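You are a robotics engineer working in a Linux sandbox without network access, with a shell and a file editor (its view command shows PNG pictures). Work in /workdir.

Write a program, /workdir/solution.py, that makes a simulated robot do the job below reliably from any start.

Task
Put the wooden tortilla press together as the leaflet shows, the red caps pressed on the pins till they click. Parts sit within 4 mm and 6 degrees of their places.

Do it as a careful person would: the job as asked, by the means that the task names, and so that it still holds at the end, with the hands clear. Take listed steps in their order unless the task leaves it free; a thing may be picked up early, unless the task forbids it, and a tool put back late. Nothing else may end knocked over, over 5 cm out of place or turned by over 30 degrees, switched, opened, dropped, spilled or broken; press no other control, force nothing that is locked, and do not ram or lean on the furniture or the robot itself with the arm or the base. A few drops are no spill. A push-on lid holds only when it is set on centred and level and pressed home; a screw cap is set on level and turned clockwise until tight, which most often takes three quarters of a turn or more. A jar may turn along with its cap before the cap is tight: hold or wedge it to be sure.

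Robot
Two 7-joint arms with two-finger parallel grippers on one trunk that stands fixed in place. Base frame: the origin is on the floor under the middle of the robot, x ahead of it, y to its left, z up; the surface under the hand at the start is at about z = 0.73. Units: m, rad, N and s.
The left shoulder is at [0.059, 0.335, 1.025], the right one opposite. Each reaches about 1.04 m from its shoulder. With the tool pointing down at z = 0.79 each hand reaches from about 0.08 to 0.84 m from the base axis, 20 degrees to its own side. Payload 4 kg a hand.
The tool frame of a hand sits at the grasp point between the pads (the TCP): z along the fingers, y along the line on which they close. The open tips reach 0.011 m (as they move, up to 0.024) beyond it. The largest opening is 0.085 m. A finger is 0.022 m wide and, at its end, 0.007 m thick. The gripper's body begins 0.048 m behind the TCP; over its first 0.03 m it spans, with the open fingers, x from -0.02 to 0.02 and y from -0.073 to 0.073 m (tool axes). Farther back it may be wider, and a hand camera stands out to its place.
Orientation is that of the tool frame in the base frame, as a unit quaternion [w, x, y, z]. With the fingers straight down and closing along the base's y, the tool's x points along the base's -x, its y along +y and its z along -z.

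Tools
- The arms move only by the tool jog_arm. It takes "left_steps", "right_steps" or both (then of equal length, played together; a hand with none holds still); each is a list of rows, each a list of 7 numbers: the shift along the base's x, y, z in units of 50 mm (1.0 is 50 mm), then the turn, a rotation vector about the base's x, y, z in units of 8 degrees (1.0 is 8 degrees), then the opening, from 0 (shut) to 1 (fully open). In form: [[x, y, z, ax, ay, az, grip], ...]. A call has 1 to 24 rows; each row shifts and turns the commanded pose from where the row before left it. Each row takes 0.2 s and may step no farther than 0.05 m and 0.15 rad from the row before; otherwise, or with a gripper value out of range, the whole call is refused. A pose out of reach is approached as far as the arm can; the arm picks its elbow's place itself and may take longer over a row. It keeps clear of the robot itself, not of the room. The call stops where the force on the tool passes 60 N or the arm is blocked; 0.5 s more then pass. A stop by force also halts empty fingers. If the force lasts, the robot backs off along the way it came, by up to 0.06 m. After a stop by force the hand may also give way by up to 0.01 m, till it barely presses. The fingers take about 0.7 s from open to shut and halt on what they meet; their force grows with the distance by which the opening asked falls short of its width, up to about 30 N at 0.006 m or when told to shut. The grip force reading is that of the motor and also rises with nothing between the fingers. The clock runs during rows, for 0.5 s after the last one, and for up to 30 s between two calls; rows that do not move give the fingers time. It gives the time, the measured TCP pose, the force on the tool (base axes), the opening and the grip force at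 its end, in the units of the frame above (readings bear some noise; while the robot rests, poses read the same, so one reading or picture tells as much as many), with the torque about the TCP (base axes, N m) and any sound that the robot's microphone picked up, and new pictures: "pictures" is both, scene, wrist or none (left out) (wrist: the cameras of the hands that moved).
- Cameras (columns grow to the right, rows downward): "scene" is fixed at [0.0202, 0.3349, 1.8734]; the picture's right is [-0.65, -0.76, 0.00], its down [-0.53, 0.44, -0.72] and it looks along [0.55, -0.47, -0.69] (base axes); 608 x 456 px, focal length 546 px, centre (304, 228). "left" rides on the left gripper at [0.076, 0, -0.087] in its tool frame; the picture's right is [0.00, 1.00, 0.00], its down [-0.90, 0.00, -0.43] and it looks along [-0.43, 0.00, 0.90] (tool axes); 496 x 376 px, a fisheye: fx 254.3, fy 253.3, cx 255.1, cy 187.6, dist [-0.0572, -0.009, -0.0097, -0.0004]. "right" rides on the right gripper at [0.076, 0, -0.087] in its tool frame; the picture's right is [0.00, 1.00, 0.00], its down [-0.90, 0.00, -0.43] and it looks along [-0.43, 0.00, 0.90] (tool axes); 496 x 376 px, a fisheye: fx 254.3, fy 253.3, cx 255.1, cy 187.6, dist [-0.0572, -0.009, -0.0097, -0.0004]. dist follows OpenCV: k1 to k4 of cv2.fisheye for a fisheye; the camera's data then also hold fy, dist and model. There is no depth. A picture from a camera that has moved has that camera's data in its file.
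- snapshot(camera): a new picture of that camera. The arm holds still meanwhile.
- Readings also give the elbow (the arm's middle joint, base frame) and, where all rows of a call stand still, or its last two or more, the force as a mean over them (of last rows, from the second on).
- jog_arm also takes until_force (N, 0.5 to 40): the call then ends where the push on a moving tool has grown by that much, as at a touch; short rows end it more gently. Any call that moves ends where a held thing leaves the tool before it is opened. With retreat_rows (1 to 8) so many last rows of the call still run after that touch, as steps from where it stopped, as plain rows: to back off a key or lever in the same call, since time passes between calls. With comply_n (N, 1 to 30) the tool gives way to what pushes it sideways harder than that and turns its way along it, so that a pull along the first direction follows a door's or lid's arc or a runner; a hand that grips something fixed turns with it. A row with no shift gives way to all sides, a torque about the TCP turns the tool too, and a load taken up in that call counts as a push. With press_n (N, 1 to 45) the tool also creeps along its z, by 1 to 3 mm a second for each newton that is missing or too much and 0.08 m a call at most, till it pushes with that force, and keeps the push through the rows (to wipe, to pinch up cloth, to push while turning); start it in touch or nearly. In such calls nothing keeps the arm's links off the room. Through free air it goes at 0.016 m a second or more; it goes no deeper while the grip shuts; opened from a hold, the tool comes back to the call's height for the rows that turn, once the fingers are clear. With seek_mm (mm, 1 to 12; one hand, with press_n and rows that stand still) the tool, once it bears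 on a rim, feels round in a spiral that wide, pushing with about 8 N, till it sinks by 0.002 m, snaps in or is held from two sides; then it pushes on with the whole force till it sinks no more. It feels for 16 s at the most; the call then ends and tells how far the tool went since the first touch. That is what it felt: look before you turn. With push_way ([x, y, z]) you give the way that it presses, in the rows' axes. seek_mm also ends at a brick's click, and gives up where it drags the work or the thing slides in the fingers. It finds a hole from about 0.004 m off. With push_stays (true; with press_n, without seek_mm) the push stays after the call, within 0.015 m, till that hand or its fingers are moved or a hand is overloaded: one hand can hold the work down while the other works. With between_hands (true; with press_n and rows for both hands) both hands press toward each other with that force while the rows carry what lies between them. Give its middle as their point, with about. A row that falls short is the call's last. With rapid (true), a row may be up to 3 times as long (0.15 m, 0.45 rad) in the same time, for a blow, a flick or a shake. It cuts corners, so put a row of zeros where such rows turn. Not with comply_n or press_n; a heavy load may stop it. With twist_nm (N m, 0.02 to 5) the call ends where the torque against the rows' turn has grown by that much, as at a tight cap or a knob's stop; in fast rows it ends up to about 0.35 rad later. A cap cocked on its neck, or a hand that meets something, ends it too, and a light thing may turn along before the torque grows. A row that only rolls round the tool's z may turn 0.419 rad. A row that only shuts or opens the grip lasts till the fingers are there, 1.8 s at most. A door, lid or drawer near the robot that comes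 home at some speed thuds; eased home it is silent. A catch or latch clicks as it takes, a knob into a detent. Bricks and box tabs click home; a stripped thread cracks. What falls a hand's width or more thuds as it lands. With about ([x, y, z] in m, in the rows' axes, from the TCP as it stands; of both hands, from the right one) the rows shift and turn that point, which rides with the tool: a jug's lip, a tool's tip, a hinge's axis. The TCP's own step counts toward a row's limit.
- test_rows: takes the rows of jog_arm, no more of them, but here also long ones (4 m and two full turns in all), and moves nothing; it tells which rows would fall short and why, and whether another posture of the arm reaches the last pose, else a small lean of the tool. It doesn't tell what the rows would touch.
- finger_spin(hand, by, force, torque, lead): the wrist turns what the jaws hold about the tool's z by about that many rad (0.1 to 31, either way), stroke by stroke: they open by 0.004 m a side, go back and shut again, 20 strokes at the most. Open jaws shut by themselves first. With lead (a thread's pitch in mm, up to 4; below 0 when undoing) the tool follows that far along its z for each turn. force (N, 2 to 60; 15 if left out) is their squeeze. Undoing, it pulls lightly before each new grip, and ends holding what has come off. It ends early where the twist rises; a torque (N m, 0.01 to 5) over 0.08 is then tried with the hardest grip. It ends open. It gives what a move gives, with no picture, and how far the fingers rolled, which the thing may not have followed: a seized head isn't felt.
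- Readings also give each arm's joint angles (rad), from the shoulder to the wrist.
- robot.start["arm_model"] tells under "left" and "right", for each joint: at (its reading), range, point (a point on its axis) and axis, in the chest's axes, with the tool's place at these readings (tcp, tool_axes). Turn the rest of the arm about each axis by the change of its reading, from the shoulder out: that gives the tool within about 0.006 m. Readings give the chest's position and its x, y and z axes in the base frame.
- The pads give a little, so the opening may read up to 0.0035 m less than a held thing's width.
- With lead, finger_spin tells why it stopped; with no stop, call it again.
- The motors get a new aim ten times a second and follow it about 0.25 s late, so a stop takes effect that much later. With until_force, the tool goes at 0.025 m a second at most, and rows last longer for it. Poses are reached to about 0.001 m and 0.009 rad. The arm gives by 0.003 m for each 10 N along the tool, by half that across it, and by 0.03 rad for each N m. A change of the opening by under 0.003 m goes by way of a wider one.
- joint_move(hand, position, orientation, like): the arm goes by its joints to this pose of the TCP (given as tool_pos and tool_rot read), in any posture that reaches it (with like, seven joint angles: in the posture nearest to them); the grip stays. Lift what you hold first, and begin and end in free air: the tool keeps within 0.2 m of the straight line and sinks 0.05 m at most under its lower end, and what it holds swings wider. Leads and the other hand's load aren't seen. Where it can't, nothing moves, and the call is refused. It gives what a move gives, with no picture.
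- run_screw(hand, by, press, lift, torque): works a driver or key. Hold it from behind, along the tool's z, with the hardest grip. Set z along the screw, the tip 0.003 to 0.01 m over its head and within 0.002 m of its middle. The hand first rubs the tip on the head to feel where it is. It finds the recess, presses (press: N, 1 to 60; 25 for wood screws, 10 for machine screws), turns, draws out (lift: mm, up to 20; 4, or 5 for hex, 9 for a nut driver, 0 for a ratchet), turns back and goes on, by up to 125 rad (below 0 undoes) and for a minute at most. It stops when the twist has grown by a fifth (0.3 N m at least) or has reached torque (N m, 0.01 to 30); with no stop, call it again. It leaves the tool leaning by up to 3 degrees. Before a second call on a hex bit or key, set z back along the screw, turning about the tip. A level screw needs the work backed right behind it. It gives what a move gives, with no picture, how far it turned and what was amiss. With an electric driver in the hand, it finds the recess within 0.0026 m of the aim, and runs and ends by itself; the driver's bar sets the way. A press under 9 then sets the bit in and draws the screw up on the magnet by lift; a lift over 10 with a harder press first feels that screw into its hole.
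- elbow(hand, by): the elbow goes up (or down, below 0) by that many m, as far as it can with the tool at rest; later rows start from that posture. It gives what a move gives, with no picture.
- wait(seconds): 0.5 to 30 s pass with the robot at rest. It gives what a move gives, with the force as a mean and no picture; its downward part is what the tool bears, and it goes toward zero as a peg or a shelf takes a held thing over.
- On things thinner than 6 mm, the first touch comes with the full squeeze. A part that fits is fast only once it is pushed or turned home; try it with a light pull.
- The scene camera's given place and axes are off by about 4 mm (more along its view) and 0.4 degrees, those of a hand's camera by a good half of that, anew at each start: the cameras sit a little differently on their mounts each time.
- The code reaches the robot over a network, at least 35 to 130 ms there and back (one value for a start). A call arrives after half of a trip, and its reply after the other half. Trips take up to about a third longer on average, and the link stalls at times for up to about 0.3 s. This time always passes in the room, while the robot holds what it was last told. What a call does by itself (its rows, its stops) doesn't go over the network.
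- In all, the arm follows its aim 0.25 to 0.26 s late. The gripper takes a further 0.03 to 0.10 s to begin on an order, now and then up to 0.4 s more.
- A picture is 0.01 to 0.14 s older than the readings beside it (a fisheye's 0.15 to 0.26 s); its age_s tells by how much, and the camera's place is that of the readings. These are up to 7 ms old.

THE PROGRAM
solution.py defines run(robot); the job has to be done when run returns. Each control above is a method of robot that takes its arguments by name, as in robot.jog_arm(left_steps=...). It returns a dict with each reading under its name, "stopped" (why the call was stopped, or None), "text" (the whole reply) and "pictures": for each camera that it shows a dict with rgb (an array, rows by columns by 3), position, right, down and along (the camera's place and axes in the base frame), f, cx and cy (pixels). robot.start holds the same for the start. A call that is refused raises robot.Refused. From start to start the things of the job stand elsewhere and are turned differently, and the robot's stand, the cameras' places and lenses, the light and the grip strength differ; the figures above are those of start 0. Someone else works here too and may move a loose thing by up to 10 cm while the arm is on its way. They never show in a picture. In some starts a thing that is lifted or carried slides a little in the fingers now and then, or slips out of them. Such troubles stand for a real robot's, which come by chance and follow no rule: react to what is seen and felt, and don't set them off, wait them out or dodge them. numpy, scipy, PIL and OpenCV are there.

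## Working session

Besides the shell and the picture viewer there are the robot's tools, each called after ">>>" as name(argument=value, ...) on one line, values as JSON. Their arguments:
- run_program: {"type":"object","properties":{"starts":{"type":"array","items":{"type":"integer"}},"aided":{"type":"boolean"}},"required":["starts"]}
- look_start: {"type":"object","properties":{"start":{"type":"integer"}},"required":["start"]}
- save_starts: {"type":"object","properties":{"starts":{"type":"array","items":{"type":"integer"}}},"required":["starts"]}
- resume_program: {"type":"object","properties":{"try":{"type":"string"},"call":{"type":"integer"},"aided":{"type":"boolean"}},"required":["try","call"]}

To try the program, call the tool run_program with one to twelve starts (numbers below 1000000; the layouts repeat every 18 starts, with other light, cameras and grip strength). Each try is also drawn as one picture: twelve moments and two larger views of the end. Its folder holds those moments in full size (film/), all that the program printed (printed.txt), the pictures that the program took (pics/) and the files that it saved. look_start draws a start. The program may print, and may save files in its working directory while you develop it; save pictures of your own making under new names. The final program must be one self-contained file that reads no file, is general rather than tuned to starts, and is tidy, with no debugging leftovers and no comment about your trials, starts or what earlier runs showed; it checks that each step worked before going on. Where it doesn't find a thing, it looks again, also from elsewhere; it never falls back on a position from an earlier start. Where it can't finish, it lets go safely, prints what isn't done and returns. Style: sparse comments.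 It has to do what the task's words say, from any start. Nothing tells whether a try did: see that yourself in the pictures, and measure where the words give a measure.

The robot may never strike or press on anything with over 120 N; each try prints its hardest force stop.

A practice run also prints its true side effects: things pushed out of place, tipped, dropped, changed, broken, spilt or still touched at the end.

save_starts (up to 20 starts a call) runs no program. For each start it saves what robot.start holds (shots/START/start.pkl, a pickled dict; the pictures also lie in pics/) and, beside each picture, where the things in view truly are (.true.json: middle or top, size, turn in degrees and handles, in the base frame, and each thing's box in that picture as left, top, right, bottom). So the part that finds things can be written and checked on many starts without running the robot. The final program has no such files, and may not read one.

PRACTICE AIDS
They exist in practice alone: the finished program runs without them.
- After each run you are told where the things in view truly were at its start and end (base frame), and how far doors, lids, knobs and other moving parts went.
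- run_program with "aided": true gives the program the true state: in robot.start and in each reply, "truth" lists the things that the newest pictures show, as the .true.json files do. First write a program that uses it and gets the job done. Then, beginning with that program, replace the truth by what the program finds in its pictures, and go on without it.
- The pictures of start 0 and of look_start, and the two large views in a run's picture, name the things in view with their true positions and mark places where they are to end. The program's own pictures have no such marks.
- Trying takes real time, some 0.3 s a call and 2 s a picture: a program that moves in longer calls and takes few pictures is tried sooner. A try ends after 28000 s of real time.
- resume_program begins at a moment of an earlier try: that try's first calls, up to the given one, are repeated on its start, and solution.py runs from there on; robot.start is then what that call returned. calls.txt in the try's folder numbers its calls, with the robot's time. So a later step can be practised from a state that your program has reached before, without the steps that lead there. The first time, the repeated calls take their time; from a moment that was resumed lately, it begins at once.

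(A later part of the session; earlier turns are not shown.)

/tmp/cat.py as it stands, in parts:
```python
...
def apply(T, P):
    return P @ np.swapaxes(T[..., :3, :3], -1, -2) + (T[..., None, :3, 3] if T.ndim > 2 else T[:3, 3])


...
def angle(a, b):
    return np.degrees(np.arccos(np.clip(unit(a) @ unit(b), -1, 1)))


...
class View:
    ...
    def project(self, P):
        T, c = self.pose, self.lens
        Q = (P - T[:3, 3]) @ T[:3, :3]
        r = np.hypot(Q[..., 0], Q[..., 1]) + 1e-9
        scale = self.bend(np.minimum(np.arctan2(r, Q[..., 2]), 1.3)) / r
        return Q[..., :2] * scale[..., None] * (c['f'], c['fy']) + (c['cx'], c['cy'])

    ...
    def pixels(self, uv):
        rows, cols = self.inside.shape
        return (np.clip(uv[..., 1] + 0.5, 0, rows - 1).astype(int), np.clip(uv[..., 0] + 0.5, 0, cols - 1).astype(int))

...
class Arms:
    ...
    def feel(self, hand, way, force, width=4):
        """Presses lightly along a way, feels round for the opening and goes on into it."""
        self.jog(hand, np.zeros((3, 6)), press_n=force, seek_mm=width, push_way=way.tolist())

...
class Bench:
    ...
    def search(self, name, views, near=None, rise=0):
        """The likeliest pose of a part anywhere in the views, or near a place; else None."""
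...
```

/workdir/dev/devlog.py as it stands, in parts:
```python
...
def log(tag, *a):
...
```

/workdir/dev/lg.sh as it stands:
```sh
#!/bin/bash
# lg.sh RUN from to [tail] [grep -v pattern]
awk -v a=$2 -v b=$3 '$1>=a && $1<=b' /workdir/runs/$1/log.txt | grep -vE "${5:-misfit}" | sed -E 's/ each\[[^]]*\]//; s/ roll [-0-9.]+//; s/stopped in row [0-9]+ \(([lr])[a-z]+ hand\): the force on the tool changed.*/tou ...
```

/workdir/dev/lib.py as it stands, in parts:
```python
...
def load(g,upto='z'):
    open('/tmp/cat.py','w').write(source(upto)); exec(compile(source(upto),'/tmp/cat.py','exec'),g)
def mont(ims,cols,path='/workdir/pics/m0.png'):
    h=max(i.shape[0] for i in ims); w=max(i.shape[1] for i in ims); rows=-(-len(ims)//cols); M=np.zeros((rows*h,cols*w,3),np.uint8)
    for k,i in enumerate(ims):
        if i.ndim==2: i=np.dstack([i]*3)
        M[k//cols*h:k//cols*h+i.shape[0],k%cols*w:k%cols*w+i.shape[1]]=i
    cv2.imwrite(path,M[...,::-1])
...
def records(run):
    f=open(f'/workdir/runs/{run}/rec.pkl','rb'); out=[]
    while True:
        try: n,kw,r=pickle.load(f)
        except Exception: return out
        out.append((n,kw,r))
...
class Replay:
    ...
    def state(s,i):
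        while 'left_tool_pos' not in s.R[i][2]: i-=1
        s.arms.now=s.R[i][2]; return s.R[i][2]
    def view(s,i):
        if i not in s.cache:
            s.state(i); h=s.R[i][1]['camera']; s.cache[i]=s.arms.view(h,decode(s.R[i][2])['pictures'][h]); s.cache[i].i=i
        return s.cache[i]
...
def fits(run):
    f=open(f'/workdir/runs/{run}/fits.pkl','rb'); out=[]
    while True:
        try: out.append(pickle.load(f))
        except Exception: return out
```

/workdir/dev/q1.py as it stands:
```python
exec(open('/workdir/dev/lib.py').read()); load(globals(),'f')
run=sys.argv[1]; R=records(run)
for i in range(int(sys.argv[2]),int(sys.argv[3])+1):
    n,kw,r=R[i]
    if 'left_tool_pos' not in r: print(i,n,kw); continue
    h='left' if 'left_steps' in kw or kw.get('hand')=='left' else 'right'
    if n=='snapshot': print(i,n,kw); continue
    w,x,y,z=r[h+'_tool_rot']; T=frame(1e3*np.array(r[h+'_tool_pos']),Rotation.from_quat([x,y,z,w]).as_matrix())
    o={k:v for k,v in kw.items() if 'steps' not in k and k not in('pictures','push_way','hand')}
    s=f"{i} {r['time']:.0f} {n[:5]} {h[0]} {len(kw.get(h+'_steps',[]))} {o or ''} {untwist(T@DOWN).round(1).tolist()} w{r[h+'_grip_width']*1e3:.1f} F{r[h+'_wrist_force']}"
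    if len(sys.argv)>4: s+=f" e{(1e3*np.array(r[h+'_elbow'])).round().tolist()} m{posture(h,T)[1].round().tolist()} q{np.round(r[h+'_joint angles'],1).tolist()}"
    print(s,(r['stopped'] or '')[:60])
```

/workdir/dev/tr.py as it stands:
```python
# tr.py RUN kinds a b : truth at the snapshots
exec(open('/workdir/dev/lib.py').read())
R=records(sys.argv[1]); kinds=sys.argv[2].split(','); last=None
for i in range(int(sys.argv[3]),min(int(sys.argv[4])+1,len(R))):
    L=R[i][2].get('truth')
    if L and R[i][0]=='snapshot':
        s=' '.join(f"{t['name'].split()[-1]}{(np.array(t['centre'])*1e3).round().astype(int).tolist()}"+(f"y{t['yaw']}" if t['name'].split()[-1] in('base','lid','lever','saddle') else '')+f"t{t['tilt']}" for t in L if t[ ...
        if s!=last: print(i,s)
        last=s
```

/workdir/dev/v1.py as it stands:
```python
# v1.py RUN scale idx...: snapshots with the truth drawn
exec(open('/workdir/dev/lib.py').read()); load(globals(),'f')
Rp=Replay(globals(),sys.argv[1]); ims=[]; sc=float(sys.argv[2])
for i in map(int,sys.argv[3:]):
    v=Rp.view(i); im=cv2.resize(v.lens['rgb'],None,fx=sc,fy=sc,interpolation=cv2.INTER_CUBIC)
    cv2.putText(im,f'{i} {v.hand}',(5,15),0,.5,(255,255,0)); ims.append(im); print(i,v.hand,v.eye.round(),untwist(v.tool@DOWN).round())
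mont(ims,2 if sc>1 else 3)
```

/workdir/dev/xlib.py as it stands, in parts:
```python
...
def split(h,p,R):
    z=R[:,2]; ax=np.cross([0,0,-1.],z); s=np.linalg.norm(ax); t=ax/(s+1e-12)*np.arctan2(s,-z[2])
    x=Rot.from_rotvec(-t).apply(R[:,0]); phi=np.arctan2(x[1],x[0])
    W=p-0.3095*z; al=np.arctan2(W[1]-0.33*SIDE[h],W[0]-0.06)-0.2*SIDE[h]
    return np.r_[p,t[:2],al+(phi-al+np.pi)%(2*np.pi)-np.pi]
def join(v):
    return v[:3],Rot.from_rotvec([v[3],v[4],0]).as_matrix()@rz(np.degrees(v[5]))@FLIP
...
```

```bash
cd /workdir; cat dev/m1.py; for d in runs/01[567]_start*; do grep -h "inhand pin" $d/log.txt | awk -v d=${d#runs/} '{n=$1; if(n!=p){if(p)print d, l}; p=n; l=$0} END{if(p)print d,l}' ; done | sed -E 's/ [0-9]+s inhand//; s/\([-0-9.,]*\) yaw [-0-9.]+//; s/ roll [-0-9.]+//; s/_start/:/' | awk '{$NF="";print}' | cut -c1-120 | wc -l
```

```text
# per carry: error (tool axes) of the hold before each measure
exec(open('/workdir/dev/lib.py').read()); load(globals(),'f')
CEN={'base': (0, 0, 55), 'lid': (27, 0, 23), 'saddle': (0, 0, 0), 'lever': (116.5, 0, 0), 'pin': (26, 0, 0), 'cap': (12, 0, 0)}
def terr(R,i,name,T):
    k=name.split()[0]; c=apply(T,np.array(CEN[k],float))
    L=[t for j in(i,i-1) for t in R[j][2].get('truth') or [] if t['name'].split()[-1]==k]
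    if not L: return None,None
    t=min(L,key=lambda t:norm(np.array(t['centre'])*1e3-c)); return c-np.array(t['centre'])*1e3,t
if __name__=='__main__':
  out={}
  for d in sorted(glob.glob(f'/workdir/runs/{sys.argv[1]}_start*')):
    run=d.split('/')[-1]; R=records(run); last=None
    for tag,i,name,st,side in fits(run):
        if tag!='MEASURE' or name.split()[0] not in sys.argv[2:]: continue
        T=st['at'][name]; e,t=terr(R,i,name,T); tool=T@inv(st['hold'])
        key=(name.split()[0],run[9:],name)
        out.setdefault(key,[]).append('?' if e is None else '%d:(%.1f,%.1f,%.1f)t%d'%(i,*(e@tool[:3,:3]),t['tilt']))
  for k in sorted(out): print(*k[1:],*out[k])
66
```

```bash
cd /workdir; cat > dev/m2.py <<'E'
# crops of the side views of held pins
exec(open('/workdir/dev/lib.py').read()); load(globals(),'f')
ims=[]
for d in sorted(glob.glob('/workdir/runs/01[67]_start*')):
    run=d.split('/')[-1]; Rp=Replay(globals(),run); seen=set()
    for tag,i,name,st,side in fits(run):
        if tag!='MEASURE' or not name.startswith(sys.argv[1]) or name in seen: continue
        seen.add(name); v=Rp.view(i); T=st['at'][name]
        uv=v.project(apply(T,np.array([[35.,0,0]])))[0]; x,y=np.clip(uv-(70,55),0,(496-140,376-110)).astype(int)
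        im=cv2.resize(v.lens['rgb'][y:y+110,x:x+140],None,fx=1.5,fy=1.5,interpolation=cv2.INTER_CUBIC)
        tool=T@inv(st['hold']); w=v.eye-apply(T,35*X)
        cv2.putText(im,f'{run[2:3]}:{run[9:]}.{i} {norm(w):.0f} {angle(w*np.sign(w@tool[:3,1]),tool[:3,1]):.0f}',(2,12),0,.45,(0,0,255)); ims.append(im)
mont(ims,7); print(len(ims))
E
python dev/m2.py pin
```

```text
40
```

View /workdir/pics/m0.png

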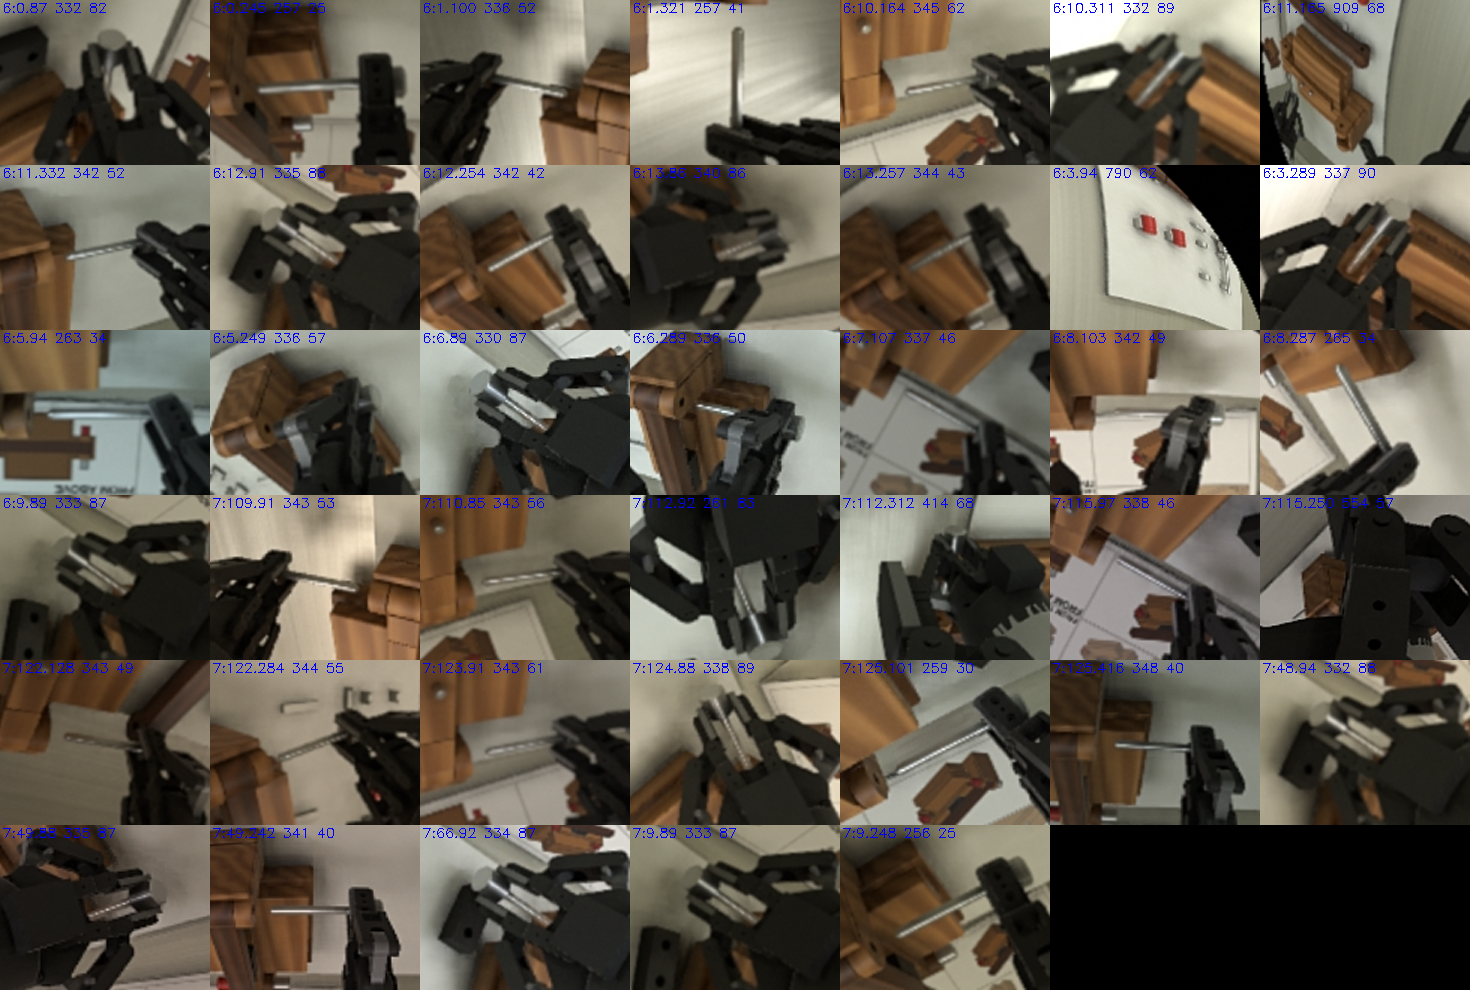

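```bash
cd /workdir; dev/lg.sh 017_start124 208 356 34 "zzz| fit |misfit" | cut -c1-130; python dev/tr.py 017_start124 pin 200 356; python dev/q1.py 017_start124 220 245 e | grep -v snapshot | cut -c1-200
```

```text
208 449s DONE lever (664.9,21.8,837.0) yaw -1.6 pitch 0.1 ERR(-0.1,0.8,1.0) -0.6 tilt 0
208 449s STEP pin 2
213 461s search pin 2 n358 e0.72 w0.66 c0.95 (683.7,-241.4,760.0) yaw -91.8 pitch 0.7 ERR(0.7,-0.4,-2.0) 10
219 478s located pin 2 (683.3,-241.0,761.2) yaw -91.2 pitch 0.0 ERR(0.3,0.0,-0.8)
219 478s plan pin 2 right 0.0 [-4.0, 0.0, 11.0, -0.0, 0.0, 0.0] [0.0, 0.0, 0.0] [0.0, 0.0, 0.0]
234 518s gripped right 22 [-0.6, 0.0, -1.6]
237 528s TROUBLE pin 2 the left hand has no clear way
243 546s TROUBLE pin 2 no camera can get a view
247 573s ! jog_arm touch r
260 608s located base (663.8,21.9,796.5) yaw -1.2 pitch 0.2 ERR(-0.2,-0.1,-0.5) -0.2 tilt 0
275 644s search pin 2 n144 e0.62 w0.48 c0.55 (649.3,15.9,856.8) yaw 147.4 pitch 16.8 ERR(-129.7,-7.1,69.8) 8
280 656s search pin 2 n353 e0.63 w0.49 c0.50 (557.9,165.3,763.7) yaw 88.6 pitch 9.8 ERR(0.9,1.3,12.7) 13
287 675s search pin 2 n357 e0.55 w0.22 c0.03 (839.6,-149.3,755.9) yaw -94.5 pitch 4.3 ERR(60.6,-172.3,-31.1) 9
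294 696s search pin 2 n323 e0.37 w0.30 c0.26 (715.4,-195.5,741.3) yaw 176.0 pitch 2.1 ERR(-63.6,-218.5,-45.7) 5
300 710s search pin 2 n339 e0.71 w0.59 c0.17 (557.0,165.4,747.7) yaw 89.5 pitch -6.0 ERR(0.0,1.4,-3.3) 7
311 738s search pin 2 n265 e0.69 w0.62 c0.37 (557.8,164.5,749.7) yaw 89.3 pitch -5.4 ERR(0.8,0.5,-1.3) 8
321 761s search pin 2 n350 e0.42 w0.13 c0.03 (495.0,-51.1,737.9) yaw -91.3 pitch -0.4 ERR(-62.0,-215.1,-13.1) 8
327 778s search pin 2 n347 e0.69 w0.62 c0.60 (557.1,164.2,750.5) yaw 89.7 pitch -5.4 ERR(0.1,0.2,-0.5) 10
332 794s search pin 2 n349 e0.66 w0.54 c0.03 (557.1,164.1,749.7) yaw 89.2 pitch -5.4 ERR(0.1,0.1,-1.3) 4
337 808s search pin 2 n339 e0.55 w0.28 c0.29 (554.5,161.7,743.1) yaw -91.0 pitch 7.0 ERR(-2.5,-2.3,-7.9) 9
344 832s search pin 2 n352 e0.49 w0.21 c0.18 (866.8,-216.0,744.4) yaw 88.8 pitch -7.5 ERR(87.8,-239.0,-42.6) 9
349 847s search pin 2 n242 e0.64 w0.58 c0.11 (568.0,164.8,763.6) yaw 92.3 pitch -9.4 ERR(11.0,0.8,12.6) 8
355 867s search pin 2 n247 e0.35 w0.26 c0.03 (540.6,131.9,776.3) yaw -110.9 pitch 25.1 ERR(-16.4,-32.1,25.3) 7
355 867s TROUBLE pin 2 the pin is nowhere to be seen
203 pin[779,23,787]t90 pin[683,-241,762]t90
243 pin[779,23,787]t90 pin[549,121,836]t90
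256 pin[779,23,787]t90 pin[557,164,751]t95
220 488 jog_a l 21  [506.5, 136.0, 995.5, -28.5, -25.5, -45.7] w41.4 F[0.2, -0.6, -0.3] e[196.0, 368.0, 1421.0] m[193.0, 325.0, 1424.0] q[-0.2, 0.3, -0.3, 1.9, -0.7, 0.8, 1.2] 
221 489 elbow l 0 {'by': 0.2} [506.7, 136.1, 996.1, -28.7, -25.5, -45.6] w41.4 F[0.4, 0.6, 0.3] e[193.0, 366.0, 1422.0] m[193.0, 325.0, 1424.0] q[-0.2, 0.3, -0.3, 1.9, -0.7, 0.8, 1.2] 
222 493 jog_a l 19  [461.5, 122.1, 1008.8, 10.4, -34.2, -114.2] w41.4 F[-0.3, 0.6, -0.5] e[106.0, 343.0, 1442.0] m[96.0, 317.0, 1444.0] q[-0.1, 0.1, -0.5, 2.0, -0.2, 0.5, 1.8] 
223 494 elbow l 0 {'by': 0.2} [461.6, 122.1, 1008.7, 10.1, -34.2, -114.2] w41.4 F[0.1, -0.7, -0.4] e[110.0, 340.0, 1443.0] m[97.0, 317.0, 1444.0] q[-0.1, 0.1, -0.5, 2.0, -0.2, 0.5, 1.8] 
224 497 jog_a l 12  [436.6, 115.3, 1016.5, 34.5, -23.4, -151.9] w41.4 F[-0.9, -0.2, -0.1] e[78.0, 336.0, 1445.0] m[69.0, 324.0, 1446.0] q[0.0, 0.0, -0.6, 2.1, 0.3, 0.5, 2.0] 
225 501 jog_a l 15  [401.2, 105.0, 1027.8, -46.6, -12.2, 143.6] w41.4 F[-0.5, 0.0, -0.5] e[76.0, 333.0, 1445.0] m[65.0, 323.0, 1446.0] q[0.3, 0.1, -0.7, 2.1, 0.8, 0.8, 2.2] 
226 502 jog_a r 3  [658.2, -279.3, 846.3, 36.3, -0.1, 0.1] w41.3 F[-0.1, 0.4, -0.4] e[396.0, -415.0, 1264.0] m[398.0, -405.0, 1264.0] q[-0.2, 1.0, -0.0, 1.2, -0.6, 1.2, 0.5] 
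227 506 jog_a r 14  [670.8, -244.3, 831.2, 16.9, 7.4, -45.6] w41.3 F[0.4, 0.3, -0.7] e[396.0, -299.0, 1274.0] m[397.0, -335.0, 1277.0] q[0.1, 0.9, 0.3, 1.2, -0.6, 1.2, -0.5] 
228 509 jog_a r 14  [683.6, -211.1, 816.6, 0.1, 0.3, -91.0] w41.3 F[-0.1, 0.2, -0.6] e[390.0, -184.0, 1240.0] m[404.0, -265.0, 1259.0] q[0.4, 1.0, 0.6, 1.0, -0.5, 1.2, -1.5] 
229 510 elbow r 0 {'by': 0.2} [683.6, -211.1, 817.2, 0.1, 0.4, -91.0] w41.3 F[-0.4, 1.1, 0.4] e[396.0, -221.0, 1253.0] m[404.0, -265.0, 1259.0] q[0.3, 1.0, 0.3, 1.0, -0.3, 1.2, -1.6] 
231 512 jog_a r 3  [684.6, -212.5, 813.0, -0.1, -0.3, -90.5] w41.3 F[0.4, -0.9, 0.5] e[397.0, -223.0, 1249.0] m[405.0, -264.0, 1257.0] q[0.3, 1.0, 0.3, 1.0, -0.3, 1.2, -1.6] 
232 514 jog_a r 3  [684.0, -211.4, 812.2, -0.0, -0.1, -90.5] w41.3 F[-0.3, 1.0, 0.0] e[394.0, -220.0, 1252.0] m[405.0, -264.0, 1257.0] q[0.3, 1.0, 0.3, 1.0, -0.3, 1.1, -1.6] 
233 516 jog_a r 11 {'until_force': 6} [683.7, -211.5, 772.4, -0.0, -0.1, -90.5] w41.3 F[0.1, 0.4, -0.7] e[409.0, -219.0, 1232.0] m[416.0, -262.0, 1239.0] q[0.3, 1.0, 0.3, 1.1, -0.3, 1.1, -1.6] 
234 518 jog_a r 3  [684.1, -212.1, 772.5, -0.0, -0.1, -90.5] w21.8 F[-0.6, 0.0, -1.6] e[408.0, -220.0, 1232.0] m[416.0, -262.0, 1239.0] q[0.3, 1.0, 0.3, 1.1, -0.3, 1.1, -1.6] 
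235 521 jog_a r 7  [685.5, -212.7, 903.0, -0.0, -0.1, -90.5] w21.8 F[0.5, 0.8, -1.1] e[379.0, -232.0, 1280.0] m[385.0, -269.0, 1286.0] q[0.3, 0.9, 0.4, 0.9, -0.3, 1.4, -1.6] 
236 524 jog_a r 15  [551.4, 148.6, 903.4, -0.0, 0.1, -91.5] w21.8 F[-0.8, -0.4, -1.3] e[311.0, -53.0, 1221.0] m[327.0, -71.0, 1222.0] q[0.9, 1.1, 0.4, 0.5, -0.3, 1.6, -2.3] 
237 528 jog_a r 14 {'until_force': 10} [550.1, 149.2, 846.6, -0.0, 0.1, -91.5] w21.8 F[0.0, -0.8, -0.6] e[308.0, -44.0, 1209.0] m[329.0, -67.0, 1213.0] q[0.9, 1.1, 0.3, 0.7, -0.3, 1.4, -2.3] 
238 537 jog_a l 7  [294.0, 175.8, 1028.6, -46.4, -12.5, 143.5] w41.4 F[0.1, -0.9, 0.2] e[-73.0, 389.0, 1418.0] m[23.0, 437.0, 1430.0] q[0.4, -0.3, -0.6, 2.3, 0.5, 0.8, 2.4] 
239 538 elbow l 0 {'by': 0.2} [294.4, 175.8, 1028.5, -46.3, -12.7, 143.6] w41.4 F[-0.6, 1.1, -0.1] e[-38.0, 405.0, 1426.0] m[24.0, 435.0, 1431.0] q[0.6, -0.3, -0.4, 2.3, 0.6, 0.8, 2.3] 
240 543 jog_a l 17  [320.0, 116.8, 971.0, -40.6, -40.6, 83.5] w41.4 F[0.2, -0.3, -0.5] e[134.0, 262.0, 1433.0] m[65.0, 261.0, 1440.0] q[0.8, 0.3, -0.8, 2.5, 1.3, 1.2, 2.1] 
241 544 elbow l 0 {'by': 0.2} [320.4, 117.1, 970.9, -40.6, -40.6, 83.5] w41.4 F[-0.7, 0.3, 0.8] e[98.0, 263.0, 1438.0] m[65.0, 261.0, 1440.0] q[1.1, 0.2, -0.4, 2.5, 1.3, 1.0, 2.1] 
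242 546 jog_a l 7  [421.8, 34.5, 950.9, -40.7, -40.4, 83.1] w41.4 F[-0.4, 0.1, -0.7] e[158.0, 193.0, 1410.0] m[120.0, 181.0, 1414.0] q[1.0, 0.4, -0.3, 2.2, 1.5, 0.9, 2.2] 
244 562 jog_a r 17  [550.3, 144.0, 824.4, -0.5, -3.7, -30.7] w21.8 F[0.2, 0.1, -1.4] e[310.0, -55.0, 1222.0] m[321.0, -64.0, 1221.0] q[0.9, 1.1, 0.2, 0.8, -0.1, 1.3, -1.3] 
245 566 jog_a r 17  [551.0, 140.2, 802.6, -5.1, -5.7, 29.7] w21.8 F[1.1, 1.1, -1.2] e[317.0, -59.0, 1216.0] m[314.0, -57.0, 1219.0] q[0.8, 1.1, 0.0, 0.8, 0.1, 1.2, -0.3] 
```

```bash
cd /workdir; cat > dev/v3.py <<'E'
# v3.py RUN x y z a b : crops round a point in all snapshots that show it
exec(open('/workdir/dev/lib.py').read()); load(globals(),'f')
Rp=Replay(globals(),sys.argv[1]); P=np.array([list(map(float,sys.argv[2:5]))]); ims=[]
for i in Rp.snaps:
    if int(sys.argv[5])<=i<=int(sys.argv[6]) and len(ims)<21:
        v=Rp.view(i); uv=v.project(P)
        if not v.open[v.pixels(uv)][0]: continue
        x,y=np.clip(uv[0]-(70,55),0,(496-140,376-110)).astype(int)
        im=cv2.resize(v.lens['rgb'][y:y+110,x:x+140],None,fx=1.5,fy=1.5,interpolation=cv2.INTER_CUBIC)
        cv2.putText(im,f'{i} {norm(v.eye-P[0]):.0f}',(2,12),0,.45,(0,0,255)); ims.append(im)
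mont(ims,7,sys.argv[7] if len(sys.argv)>7 else '/workdir/pics/m0.png'); print(len(ims))
E
python dev/v3.py 017_start124 557 164 751 261 345 /tmp/a.png; python dev/v3.py 017_start48 610 233 751 298 390 /tmp/b.png; python -c "
import cv2,numpy as np
cv2.imwrite('/workdir/pics/m0.png',np.vstack([cv2.imread('/tmp/a.png')[:330],cv2.imread('/tmp/b.png')[:330]]))"; dev/lg.sh 017_start48 295 356 14 "zzz| fit |misfit" | cut -c1-130; python dev/tr.py 017_start48 pin 50 356
```

```text
17
15
297 694s DONE lever (609.8,62.4,836.5) yaw -0.1 pitch -0.2 ERR(1.8,-0.6,0.5) -0.1 tilt 0
297 694s STEP pin 2
304 709s search pin 2 n357 e0.30 w0.24 c0.18 (645.2,-160.7,773.4) yaw 159.3 pitch -26.2 ERR(-77.8,-228.7,-13.6) 2
313 744s search pin 2 n300 e0.47 w0.21 c0.31 (812.3,-135.3,787.1) yaw 117.3 pitch 23.6 ERR(89.3,-203.3,0.1) 10
318 757s search pin 2 n279 e0.58 w0.52 c0.36 (610.4,233.1,753.6) yaw 149.1 pitch -2.2 ERR(0.4,0.1,2.6) 11
324 771s search pin 2 n353 e0.54 w0.43 c0.40 (608.5,232.6,753.6) yaw 149.3 pitch -1.4 ERR(-1.5,-0.4,2.6) 1
330 787s search pin 2 n270 e0.49 w0.45 c0.10 (596.1,-213.8,753.4) yaw -24.8 pitch 5.0 ERR(-126.9,-281.8,-33.6) 3
335 800s search pin 2 n143 e0.22 w0.07 c0.50 (459.3,61.2,763.5) yaw -94.8 pitch 17.0 ERR(-150.7,-171.8,12.5) 6
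341 817s search pin 2 n293 e0.42 w0.37 c0.24 (669.0,-148.2,745.0) yaw 8.1 pitch -5.6 ERR(-54.0,-216.2,-42.0) 5
349 834s search pin 2 n299 e0.54 w0.41 c0.04 (611.6,237.8,749.7) yaw 147.8 pitch -2.1 ERR(1.6,4.8,-1.3) 11
355 850s search pin 2 n90 e0.36 w0.27 c0.40 (578.7,103.9,821.7) yaw -34.4 pitch 12.3 ERR(-31.3,-129.1,70.7) 7
355 850s TROUBLE pin 2 the pin is nowhere to be seen
51 pin[693,-197,762]t90 pin[633,-198,762]t90
93 pin[722,161,789]t90 pin[633,-198,762]t90
100 pin[721,158,787]t90 pin[633,-198,762]t90
114 pin[610,233,751]t95 pin[633,-198,762]t90
163 pin[610,233,751]t95 pin[723,160,789]t90
166 pin[610,233,751]t95 pin[722,152,785]t94
167 pin[610,233,751]t95 pin[722,152,786]t94
176 pin[610,233,751]t95 pin[722,83,787]t88
204 pin[610,233,751]t95 pin[722,68,787]t90
250 pin[610,233,751]t95 pin[723,68,787]t90
```

View /workdir/pics/m0.png

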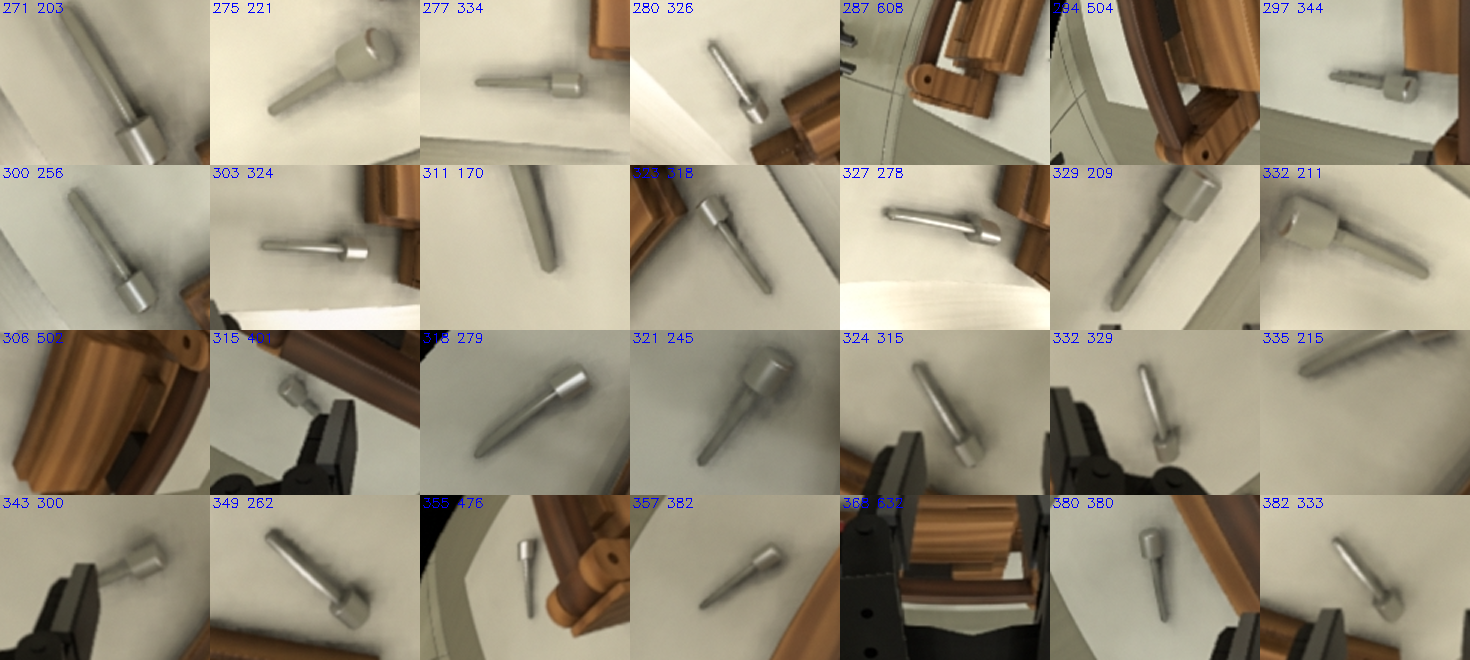

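```bash
cd /workdir; dev/lg.sh 017_start66 170 258 14 "zzz| fit |misfit" | cut -c1-150; python dev/tr.py 017_start66 lever,base,saddle 170 258; python dev/v1.py 017_start66 1 252 256; python dev/q1.py 017_start66 188 195 | cut -c1-150
```

```text
176 379s located lever (609.0,-80.8,762.5) yaw -0.0 pitch 0.1 ERR(-1.0,0.2,0.5) -0.0 tilt 0
176 379s plan lever left 0.3 [109.6, -0.0, 16.5, -15.7, -0.0, 179.3] [0.0, 0.0, 0.0] [0.0, 0.0, 0.0]
193 426s gripped left 28 [-1.3, 0.6, 0.7]
194 428s TROUBLE lever it slipped out of the fingers
195 429s ! jog_arm stopped in row 1 (left hand): the held thing left the tool; the commanded pose is now the  []
208 466s located base (606.6,63.3,798.1) yaw 0.1 pitch 0.1 ERR(-0.4,-0.7,1.1) 0.1 tilt 0
214 480s search lever n466 e0.80 w0.79 c0.82 (609.6,-92.1,759.5) yaw 2.0 pitch 0.3 ERR(-0.4,-0.1,-2.5) -0.0 tilt 0 7
220 496s located lever (608.8,-92.3,762.3) yaw 2.1 pitch 0.1 ERR(-1.2,-0.3,0.3) 0.1 tilt 0
220 496s plan lever right 0.9 [112.0, 0.0, 15.0, -0.0, 0.0, 0.0] [0.0, 0.0, 0.0] [0.0, 0.0, 0.0]
228 518s TROUBLE lever the lever is not where it was
235 534s located base (607.8,64.4,796.9) yaw 0.1 pitch -0.4 ERR(0.8,0.4,-0.1) 0.1 tilt 0
250 563s search lever n445 e0.60 w0.58 c0.77 (553.5,-42.7,761.5) yaw 1.8 pitch -1.5 ERR(-0.5,-1.7,2.5) -0.2 tilt 14 2
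256 582s located lever (553.9,-40.7,757.9) yaw 1.1 pitch -0.5 ERR(-0.1,0.3,-1.1) -0.9 tilt 14
256 582s TROUBLE lever the lever cannot be reached
170 base[607,64,797]y-90.0t0 saddle[622,64,814]y90.0t0 lever[610,-81,762]y-90.0t0
204 base[607,64,797]y-90.0t0 saddle[622,64,814]y90.0t0 lever[610,-92,762]y-88.0t0
228 base[607,64,797]y-90.0t0 saddle[622,64,814]y90.0t0 lever[554,-41,759]y-88.0t14
188 419 elbow l 0 {'by': 0.2} [594.5, -82.5, 822.9, 15.8, 1.6, -179.2] w47.0 F[0.3, -0.6, -0.5] 
189 snapshot {'camera': 'left'}
190 420 jog_a l 3  [599.5, -81.3, 818.3, 15.6, 1.6, -179.1] w47.0 F[0.3, 0.4, 0.1] 
191 421 jog_a l 3  [598.5, -82.0, 818.7, -15.8, -1.4, 179.0] w47.0 F[0.2, 0.1, -0.2] 
192 424 jog_a l 11 {'until_force': 6} [604.3, -81.0, 778.5, 16.4, 2.2, -179.1] w47.0 F[0.1, 0.7, 0.1] 
193 426 jog_a l 3  [604.1, -81.2, 778.5, 16.4, 2.0, -179.1] w27.9 F[-1.3, 0.6, 0.7] 
194 428 jog_a l 7  [603.9, -81.4, 910.0, 16.4, 2.0, -179.1] w0.2 F[0.1, 0.4, -0.8] 
195 429 jog_a l 4  [603.9, -81.4, 909.3, 16.2, 2.2, -179.1] w0.2 F[-0.6, 0.6, -0.1] stopped in row 1 (left hand): the held thing left the tool; Traceback (most recent call last):
  File "/workdir/dev/v1.py", line 5, in <module>
    v=Rp.view(i); im=cv2.resize(v.lens['rgb'],None,fx=sc,fy=sc,interpolation=cv2.INTER_CUBIC)
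  File "<string>", line 60, in view
KeyError: 'camera'
```

View /workdir/runs/017_start66/film/11_829s.png

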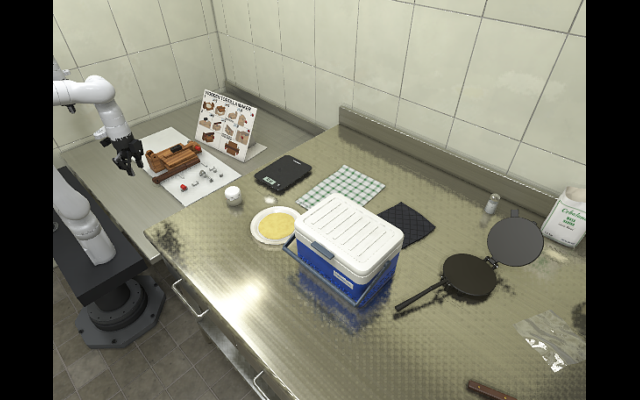

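```bash
cd /workdir; python - <<'E'
exec(open('/workdir/dev/lib.py').read())
R=records('017_start66'); print([i for i,r in enumerate(R) if r[0]=='snapshot' and 225<i<260])
E
python dev/v1.py 017_start66 1 228 253 256 2>&1 | tail -3
```

```text
[228, 232, 235, 241, 244, 246, 250, 253, 256, 258]
228 right [679. -97. 908.] [604. -95. 821.   3.   0.   2.]
253 right [ 599. -164. 1019.] [ 535. -101.  947.   17.    5.  -30.]
256 right [ 444.   77. 1009.] [498.  -4. 947. -21.   5. 119.]
```

View /workdir/pics/m0.png

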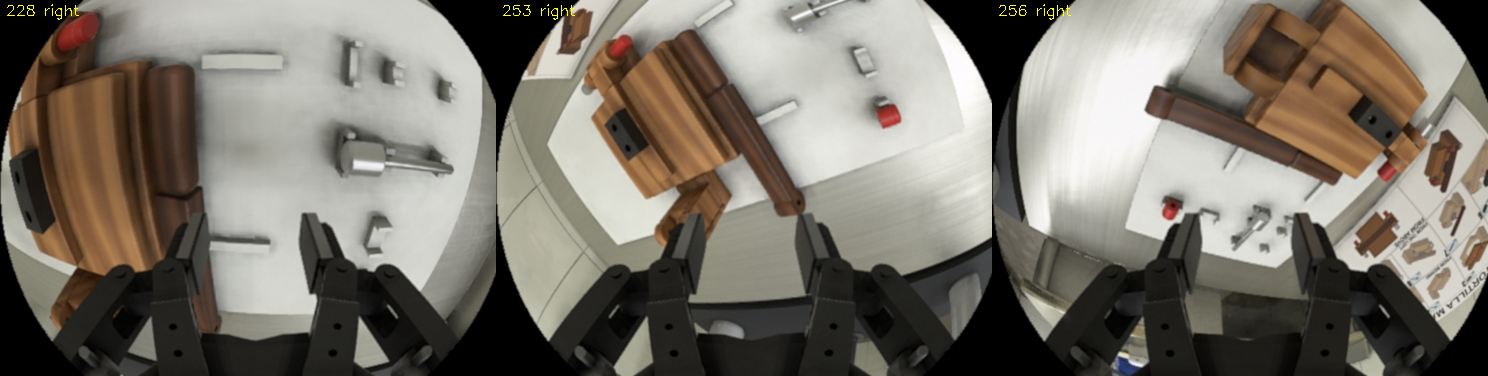

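```bash
cd /workdir; cat dev/dry.py; dev/lg.sh 017_start110 85 118 24 "zzz" | cut -c1-140
```

```text
# kinematic dry run with perfect knowledge: finds routing and planning dead ends
exec(open('/workdir/dev/lib.py').read()); load(globals(),'f')
from types import SimpleNamespace as NS
LOG=[]
def log(tag,*a):
    if tag in('TROUBLE','relay') and len(LOG)<14: LOG.append(f"{tag} {a[0]} {a[1] if tag=='TROUBLE' else ''}")
    if tag=='DONE': LOG.append(f"{a[0]}@{job.arms.now['time']:.0f}")
class Fake:
    class Refused(Exception): pass
    def __init__(s,st):
        s.start=st; s.now=dict(st); s.n=0; s.T={}; s.grip={}; s.worst=np.zeros(7)
        for h in SIDE:
            w,x,y,z=st[h+'_tool_rot']; s.T[h]=frame(1e3*np.array(st[h+'_tool_pos']),Rotation.from_quat([x,y,z,w]).as_matrix())
    def jog_arm(s,pictures=None,until_force=None,**kw):
        s.n+=1; t=0.7
        for h in SIDE:
            for r in kw.get(h+'_steps',[]):
                r=np.array(r); assert len(kw[h+'_steps'])<=24
                if norm(r[:3])>1 or np.radians(8*norm(r[3:6]))>.15: raise s.Refused(f'row {r}')
                s.T[h]=frame(s.T[h][:3,3]+50*r[:3],twist(np.r_[0,0,0,8*r[3:6]])[:3,:3]@s.T[h][:3,:3]); t+=max(.2,2*norm(r[:3])*bool(until_force))
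                q,e,w=posture(h,s.T[h]); s.worst=np.fmax(s.worst,np.abs(q))
                if np.isnan(q[0]): LOG.append('UNREACH')
                s.now[h+'_grip_width']=(r[6]*85 if r[6] else s.grip.get(h,0))/1e3
                x,y,z,w=Rotation.from_matrix(s.T[h][:3,:3]).as_quat()
                s.now.update({h+'_tool_pos':s.T[h][:3,3]/1e3,h+'_tool_rot':[w,x,y,z],h+'_joint angles':q*SIDE[h],h+'_elbow':e/1e3})
        s.now=dict(s.now,time=s.now['time']+t,stopped=None,text='heard: snap'); return s.now
    def elbow(s,**k): return s.now
class Dry(Assembly):
    def fit(s,name,views,T=None,flat=False):
        s.follow(); return NS(pose=s.at[name],count=99,edges=1,worst=1,colour=1,each=[1],model=model_of(name))
    def measure(s,least=0): s.follow()
    def grip(s,hand,tool,opening,width,*a): s.arms.robot.grip[hand]=width; super().grip(hand,tool,opening,width,*a)
    def lay_down(s,spot=None):
        n=s.held; super().lay_down(spot); s.at[n]=shift(0,0,12)@s.at[n]
    def let_go(s,hand,opening):
        n=s.held; s.arms.robot.grip[hand]=0; super().let_go(hand,opening)
        if 'pin' not in n and s.misfit(n)[1]<3: s.at[n]=s.seat(n)
def mouth_first(T,v): return T
Arms.view=lambda s,h,p=None: NS(eye=apply(s.pose(h),CAMERA[:3,3]),hand=h)
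def setup(s,move=None):
    st,tr=shot(s); A=Dry(Fake(st)); n={}
    for k,T in sorted(tr,key=lambda t:-t[1][0,3]):
        if k in RESTS: n[k]=n.get(k,0)+1; A.rests.append((k,T)); k=f'{k} {n[k]}'
        A.at[k]=T; A.allow(k)
    A.floor=742.
    M=np.array([A.middle(k) for k in A.at]); A.area=(np.median(M[:,0]),M[:,1].min(),M[:,1].max())
    return A
if __name__=='__main__':
  for s in map(int,sys.argv[1:]):
    job=setup(s); LOG.clear(); t0=time.time()
    for n in STEPS:
        if n not in job.at: LOG.append(n+' missing'); job.at[n]=job.seat(n)
    try:
        [job.circle(h,a) for h in SIDE for a in -SIDE[h]*np.array([160,80,0,-80])]; LOG.append(f"survey@{job.arms.now['time']:.0f}")
        job.assemble()
    except Trouble as e: LOG.append(f'GAVE UP {e}')
    job.finish()
    print(s,f'cpu {time.time()-t0:.0f} calls {job.arms.robot.n}',job.arms.robot.worst.round(2)[[1,3,5,6]],' | '.join(LOG)[:500],flush=True)
101 260s fit base n359 e0.87 w0.86 c0.81 (612.0,122.3,796.6) yaw -4.5 pitch -0.0 ERR(0.0,0.3,-0.4) -0.5 tilt 0
101 260s inhand pin 1 n261 e0.59 w0.53 c0.80 (734.0,199.6,787.5) yaw -94.7 pitch 1.8 ERR(-1.0,-2.4,4.5) [-0.7, -0.0, -0.2, 0.0, -1.5, -0.1]
101 260s inhand pin 1 n263 e0.60 w0.55 c0.82 (734.3,200.6,785.5) yaw -94.5 pitch -0.1 ERR(-0.7,-1.4,2.5) [-1.8, -0.1, 0.6, 0.0, -3.4, -0.1]
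101 260s inhand pin 1 n264 e0.59 w0.55 c0.86 (734.3,200.8,785.0) yaw -94.5 pitch -0.8 ERR(-0.7,-1.2,2.0) [-2.0, -0.1, 0.7, 0.0, -4.1, -0.1]
101 260s misfit pin 1 [-82.3, 0.3, 2.2] [-0.0, -1.8, -0.2]
104 267s ! jog_arm touch l
105 284s misfit pin 1 [-71.2, 3.1, 5.4] [-0.0, 0.3, 0.5]
105 284s misfit pin 1 [-71.2, 3.1, 5.4] [-0.0, 0.3, 0.5]
106 286s ! jog_arm touch l
106 286s misfit pin 1 [-68.7, 2.9, 6.4] [0.0, 0.0, 0.2]
107 303s misfit pin 1 [-65.6, 7.7, 3.3] [0.6, 0.1, 0.0]
107 303s misfit pin 1 [-65.6, 7.7, 3.3] [0.6, 0.1, 0.0]
108 305s ! jog_arm touch l
108 305s misfit pin 1 [-62.1, 7.9, 2.7] [0.7, 0.2, 0.1]
109 322s misfit pin 1 [-58.7, 13.4, 5.0] [0.7, 0.4, 0.2]
109 322s misfit pin 1 [-58.7, 13.4, 5.0] [0.7, 0.4, 0.2]
110 324s ! jog_arm touch l
110 324s misfit pin 1 [-50.1, 13.5, 6.3] [0.7, 0.2, 0.3]
110 324s misfit pin 1 [-50.1, 13.5, 6.3] [0.7, 0.2, 0.3]
110 324s misfit pin 1 [-50.1, 13.5, 6.3] [0.7, 0.2, 0.3]
110 324s misfit pin 1 [-50.1, 13.5, 6.3] [0.7, 0.2, 0.3]
115 330s fit base n268 e0.35 w0.30 c0.80 (614.9,116.2,796.6) yaw -7.9 pitch -0.0 ERR(1.9,2.2,-0.4) 3.1 tilt 0
115 330s TROUBLE pin 1 the base is not where it was
115 330s misfit pin 1 [-88.6, 12.8, 4.5] [0.7, 0.2, 0.3]
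```

```bash
cd /workdir; python - <<'E'
exec(open('/workdir/dev/lib.py').read())
import re,collections
C=collections.defaultdict(list)
for d in sorted(glob.glob('/workdir/runs/01[567]_start*')):
    run=d.split('/')[-1]; R=records(run); steps=[(int(l.split()[0]),l.split('STEP ')[1].strip()) for l in open(d+'/log.txt') if ' STEP ' in l]
    for i,(n,kw,r) in enumerate(R):
        if kw.get('seek_mm'):
            h='left' if 'left_steps' in kw else 'right'; j=i-1
            while 'left_tool_pos' not in R[j][2]: j-=1
            dv=1e3*(np.array(r[h+'_tool_pos'])-R[j][2][h+'_tool_pos']); w=np.array(kw['push_way'])
            t=' / '.join(l for l in r['text'].split('\n') if re.search('sank|seek|felt|touch|hole|stopp',l))
            C[re.sub(r'-?[0-9.]+','#',t)[:330]].append(f"{run[2:3]}:{run[9:]}.{i}{[s for k,s in steps if k<=i][-1][:3]}{dv@w:.0f}/{np.linalg.norm(np.cross(dv,w)):.0f}")
for k,v in C.items(): print(k,'\n   ',' '.join(v))
E
```

```text
the left tool went since the first touch: [#, #, #] 
    5:0.47lid5/9 5:14.217lev29/4 5:7.95pin1/1 5:7.101pin2/1 5:7.107pin2/1 5:7.121pin64/5 6:1.256lev2/3 6:1.258lev1/6 7:110.89pin1/2 7:110.91pin1/2 7:110.105pin2/6 7:110.107pin3/6 7:110.109pin4/6 7:110.145pin1/1
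the right tool went since the first touch: [#, #, #] / stopped in row # (right hand): it sank and bears again, or is held from two sides; the commanded pose is now the measured one 
    5:14.82pin66/2 6:13.294cap16/3 7:109.140cap12/3 7:109.156cap11/4 7:112.133cap10/0 7:125.146cap11/3 7:125.199cap11/2
the left tool went since the first touch: [#, #, #] / stopped in row # (left hand): it sank and bears again, or is held from two sides; the commanded pose is now the measured one 
    6:11.335pin65/2 6:13.203lev6/2 6:3.100pin35/2 6:3.102pin26/4 7:110.153pin19/5 7:110.155pin6/2 7:110.157pin6/2 7:123.53lid17/1 7:123.55lid14/3 7:48.170pin48/1 7:48.172pin20/1
the right tool went since the first touch: [#, #, #] 
    7:109.94pin55/1
```

```bash
cd /workdir; dev/lg.sh 017_start110 150 200 22 "zzz|search" | grep -v "fit pin 1 n.* e0.[0-4]" | cut -c1-140; echo; dev/lg.sh 017_start123 88 129 22 "zzz|search" | cut -c1-140
```

```text
155 440s misfit pin 1 [-49.2, -0.2, 3.5] [-1.7, -0.5, -0.5]
155 440s misfit pin 1 [-49.2, -0.2, 3.5] [-1.7, -0.5, -0.5]
156 442s ! jog_arm touch l
156 442s misfit pin 1 [-47.7, 0.1, 3.2] [-1.7, -0.4, -0.4]
157 449s ! jog_arm stopped in row 3 (left hand): it sank and bears again, or is held from two sides; the comm []
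157 449s misfit pin 1 [-41.5, 0.6, 2.4] [2.1, -0.6, -1.1]
157 449s misfit pin 1 [-41.5, 0.6, 2.4] [2.1, -0.6, -1.1]
158 451s ! jog_arm touch l
158 451s misfit pin 1 [-27.8, 1.2, 0.7] [2.2, -0.8, -0.7]
158 451s misfit pin 1 [-27.8, 1.2, 0.7] [2.2, -0.8, -0.7]
162 454s fit pin 1 n180 e0.66 w0.45 c0.93 (735.3,121.5,786.7) yaw -103.5 pitch 2.1 ERR(0.3,-1.5,0.7)
162 454s fit base n363 e0.79 w0.79 c0.82 (614.6,110.2,796.1) yaw -13.2 pitch 0.1 ERR(0.6,0.2,-0.9) -0.2 tilt 0
162 454s misfit pin 1 [-34.4, -0.3, 1.8] [-0.1, -2.1, -0.3]
162 454s misfit pin 1 [-34.4, -0.3, 1.8] [-0.1, -2.1, -0.3]
167 466s fit pin 1 n236 e0.63 w0.63 c0.93 (736.0,121.2,785.1) yaw -102.1 pitch 1.6 ERR(1.0,-1.8,-0.9)
167 466s fit base n464 e0.77 w0.77 c0.93 (614.3,109.6,796.1) yaw -13.1 pitch 0.1 ERR(0.3,-0.4,-0.9) -0.1 tilt 0
167 466s misfit pin 1 [-34.5, 1.8, -0.1] [-0.1, -1.7, 1.0]
177 487s fit pin 1 n235 e0.66 w0.66 c0.94 (736.4,122.5,784.4) yaw -102.4 pitch 0.1 ERR(1.4,-0.5,-1.6)
177 487s located pin 1 (736.4,122.5,784.4) yaw -102.4 pitch 0.1 ERR(1.4,-0.5,-1.6)
177 487s plan pin 1 left 0.7 [-6.4, 0.0, 17.5, -0.0, -10.0, -0.0] [10.0, 0.0, 0.0] [10.0, 0.0, 0.0]
188 516s fit pin 1 n125 e0.54 w0.44 c0.90 (735.3,122.5,784.4) yaw -103.5 pitch 0.1 ERR(0.3,-0.5,-1.6)
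194 526s gripped left 22 [0.9, -0.3, -0.4]

91 233s fit base n300 e0.79 w0.80 c0.82 (664.7,126.5,796.8) yaw -0.8 pitch 0.1 ERR(0.7,-0.5,-0.2) 0.2 tilt 0
91 233s inhand pin 1 n274 e0.60 w0.44 c0.67 (778.6,221.3,787.3) yaw -91.0 pitch -0.5 ERR(0.6,-1.7,-0.7) [-0.5, 0.0, -0.5, -0.0, -0.5, 0.2]
91 233s inhand pin 1 n279 e0.63 w0.53 c0.71 (778.3,222.6,789.3) yaw -91.6 pitch 3.6 ERR(0.3,-0.4,1.3) [-1.8, 0.0, -0.6, -0.0, 3.5, 0.1]
91 233s inhand pin 1 n279 e0.63 w0.54 c0.69 (778.4,223.1,788.7) yaw -91.7 pitch 3.8 ERR(0.4,0.1,0.7) [-2.5, 0.0, 0.0, -0.0, 3.8, 0.1]
91 233s misfit pin 1 [-92.0, -2.7, -0.2] [-0.1, 0.6, -0.3]
93 238s misfit pin 1 [-70.4, -1.2, -0.4] [0.0, -0.1, -0.2]
95 245s misfit pin 1 [-15.0, -0.7, -0.6] [0.1, -0.0, -0.2]
99 248s fit pin 1 n175 e0.54 w0.34 c0.45 (780.8,146.1,784.6) yaw -89.4 pitch 1.2 ERR(1.8,-0.9,-2.4)
99 248s misfit pin 1 [-15.0, -0.7, -0.6] [0.1, -0.0, -0.2]
107 264s fit pin 1 n188 e0.64 w0.62 c0.88 (782.1,145.9,784.9) yaw -87.4 pitch -1.4 ERR(3.1,-1.1,-2.1)
107 264s fit base n379 e0.78 w0.79 c0.94 (664.9,126.0,796.8) yaw -0.5 pitch 0.1 ERR(0.9,-1.0,-0.2) 0.5 tilt 0
107 264s misfit pin 1 [-16.6, 4.6, -3.5] [-0.1, 1.4, 3.1]
117 286s fit pin 1 n152 e0.66 w0.59 c0.80 (781.0,146.0,785.6) yaw -90.2 pitch 1.6 ERR(2.0,-1.0,-1.4)
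117 286s located pin 1 (781.0,146.0,785.6) yaw -90.2 pitch 1.6 ERR(2.0,-1.0,-1.4)
117 286s plan pin 1 left 0.2 [-4.0, 0.0, 11.0, -0.0, 0.0, 0.0] [15.0, 0.0, 0.0] [15.0, 0.0, 0.0]
121 292s fit pin 1 n99 e0.85 w0.82 c0.36 (780.1,146.6,785.6) yaw -91.2 pitch 1.6 ERR(1.1,-0.4,-1.4)
126 301s gripped left 22 [0.1, 0.5, -0.1]
129 307s ! jog_arm touch l
129 307s TROUBLE pin 1 something is in the way
129 307s misfit pin 1 [-93.4, 6.3, 17.2] [1.0, -0.2, 0.6]
```

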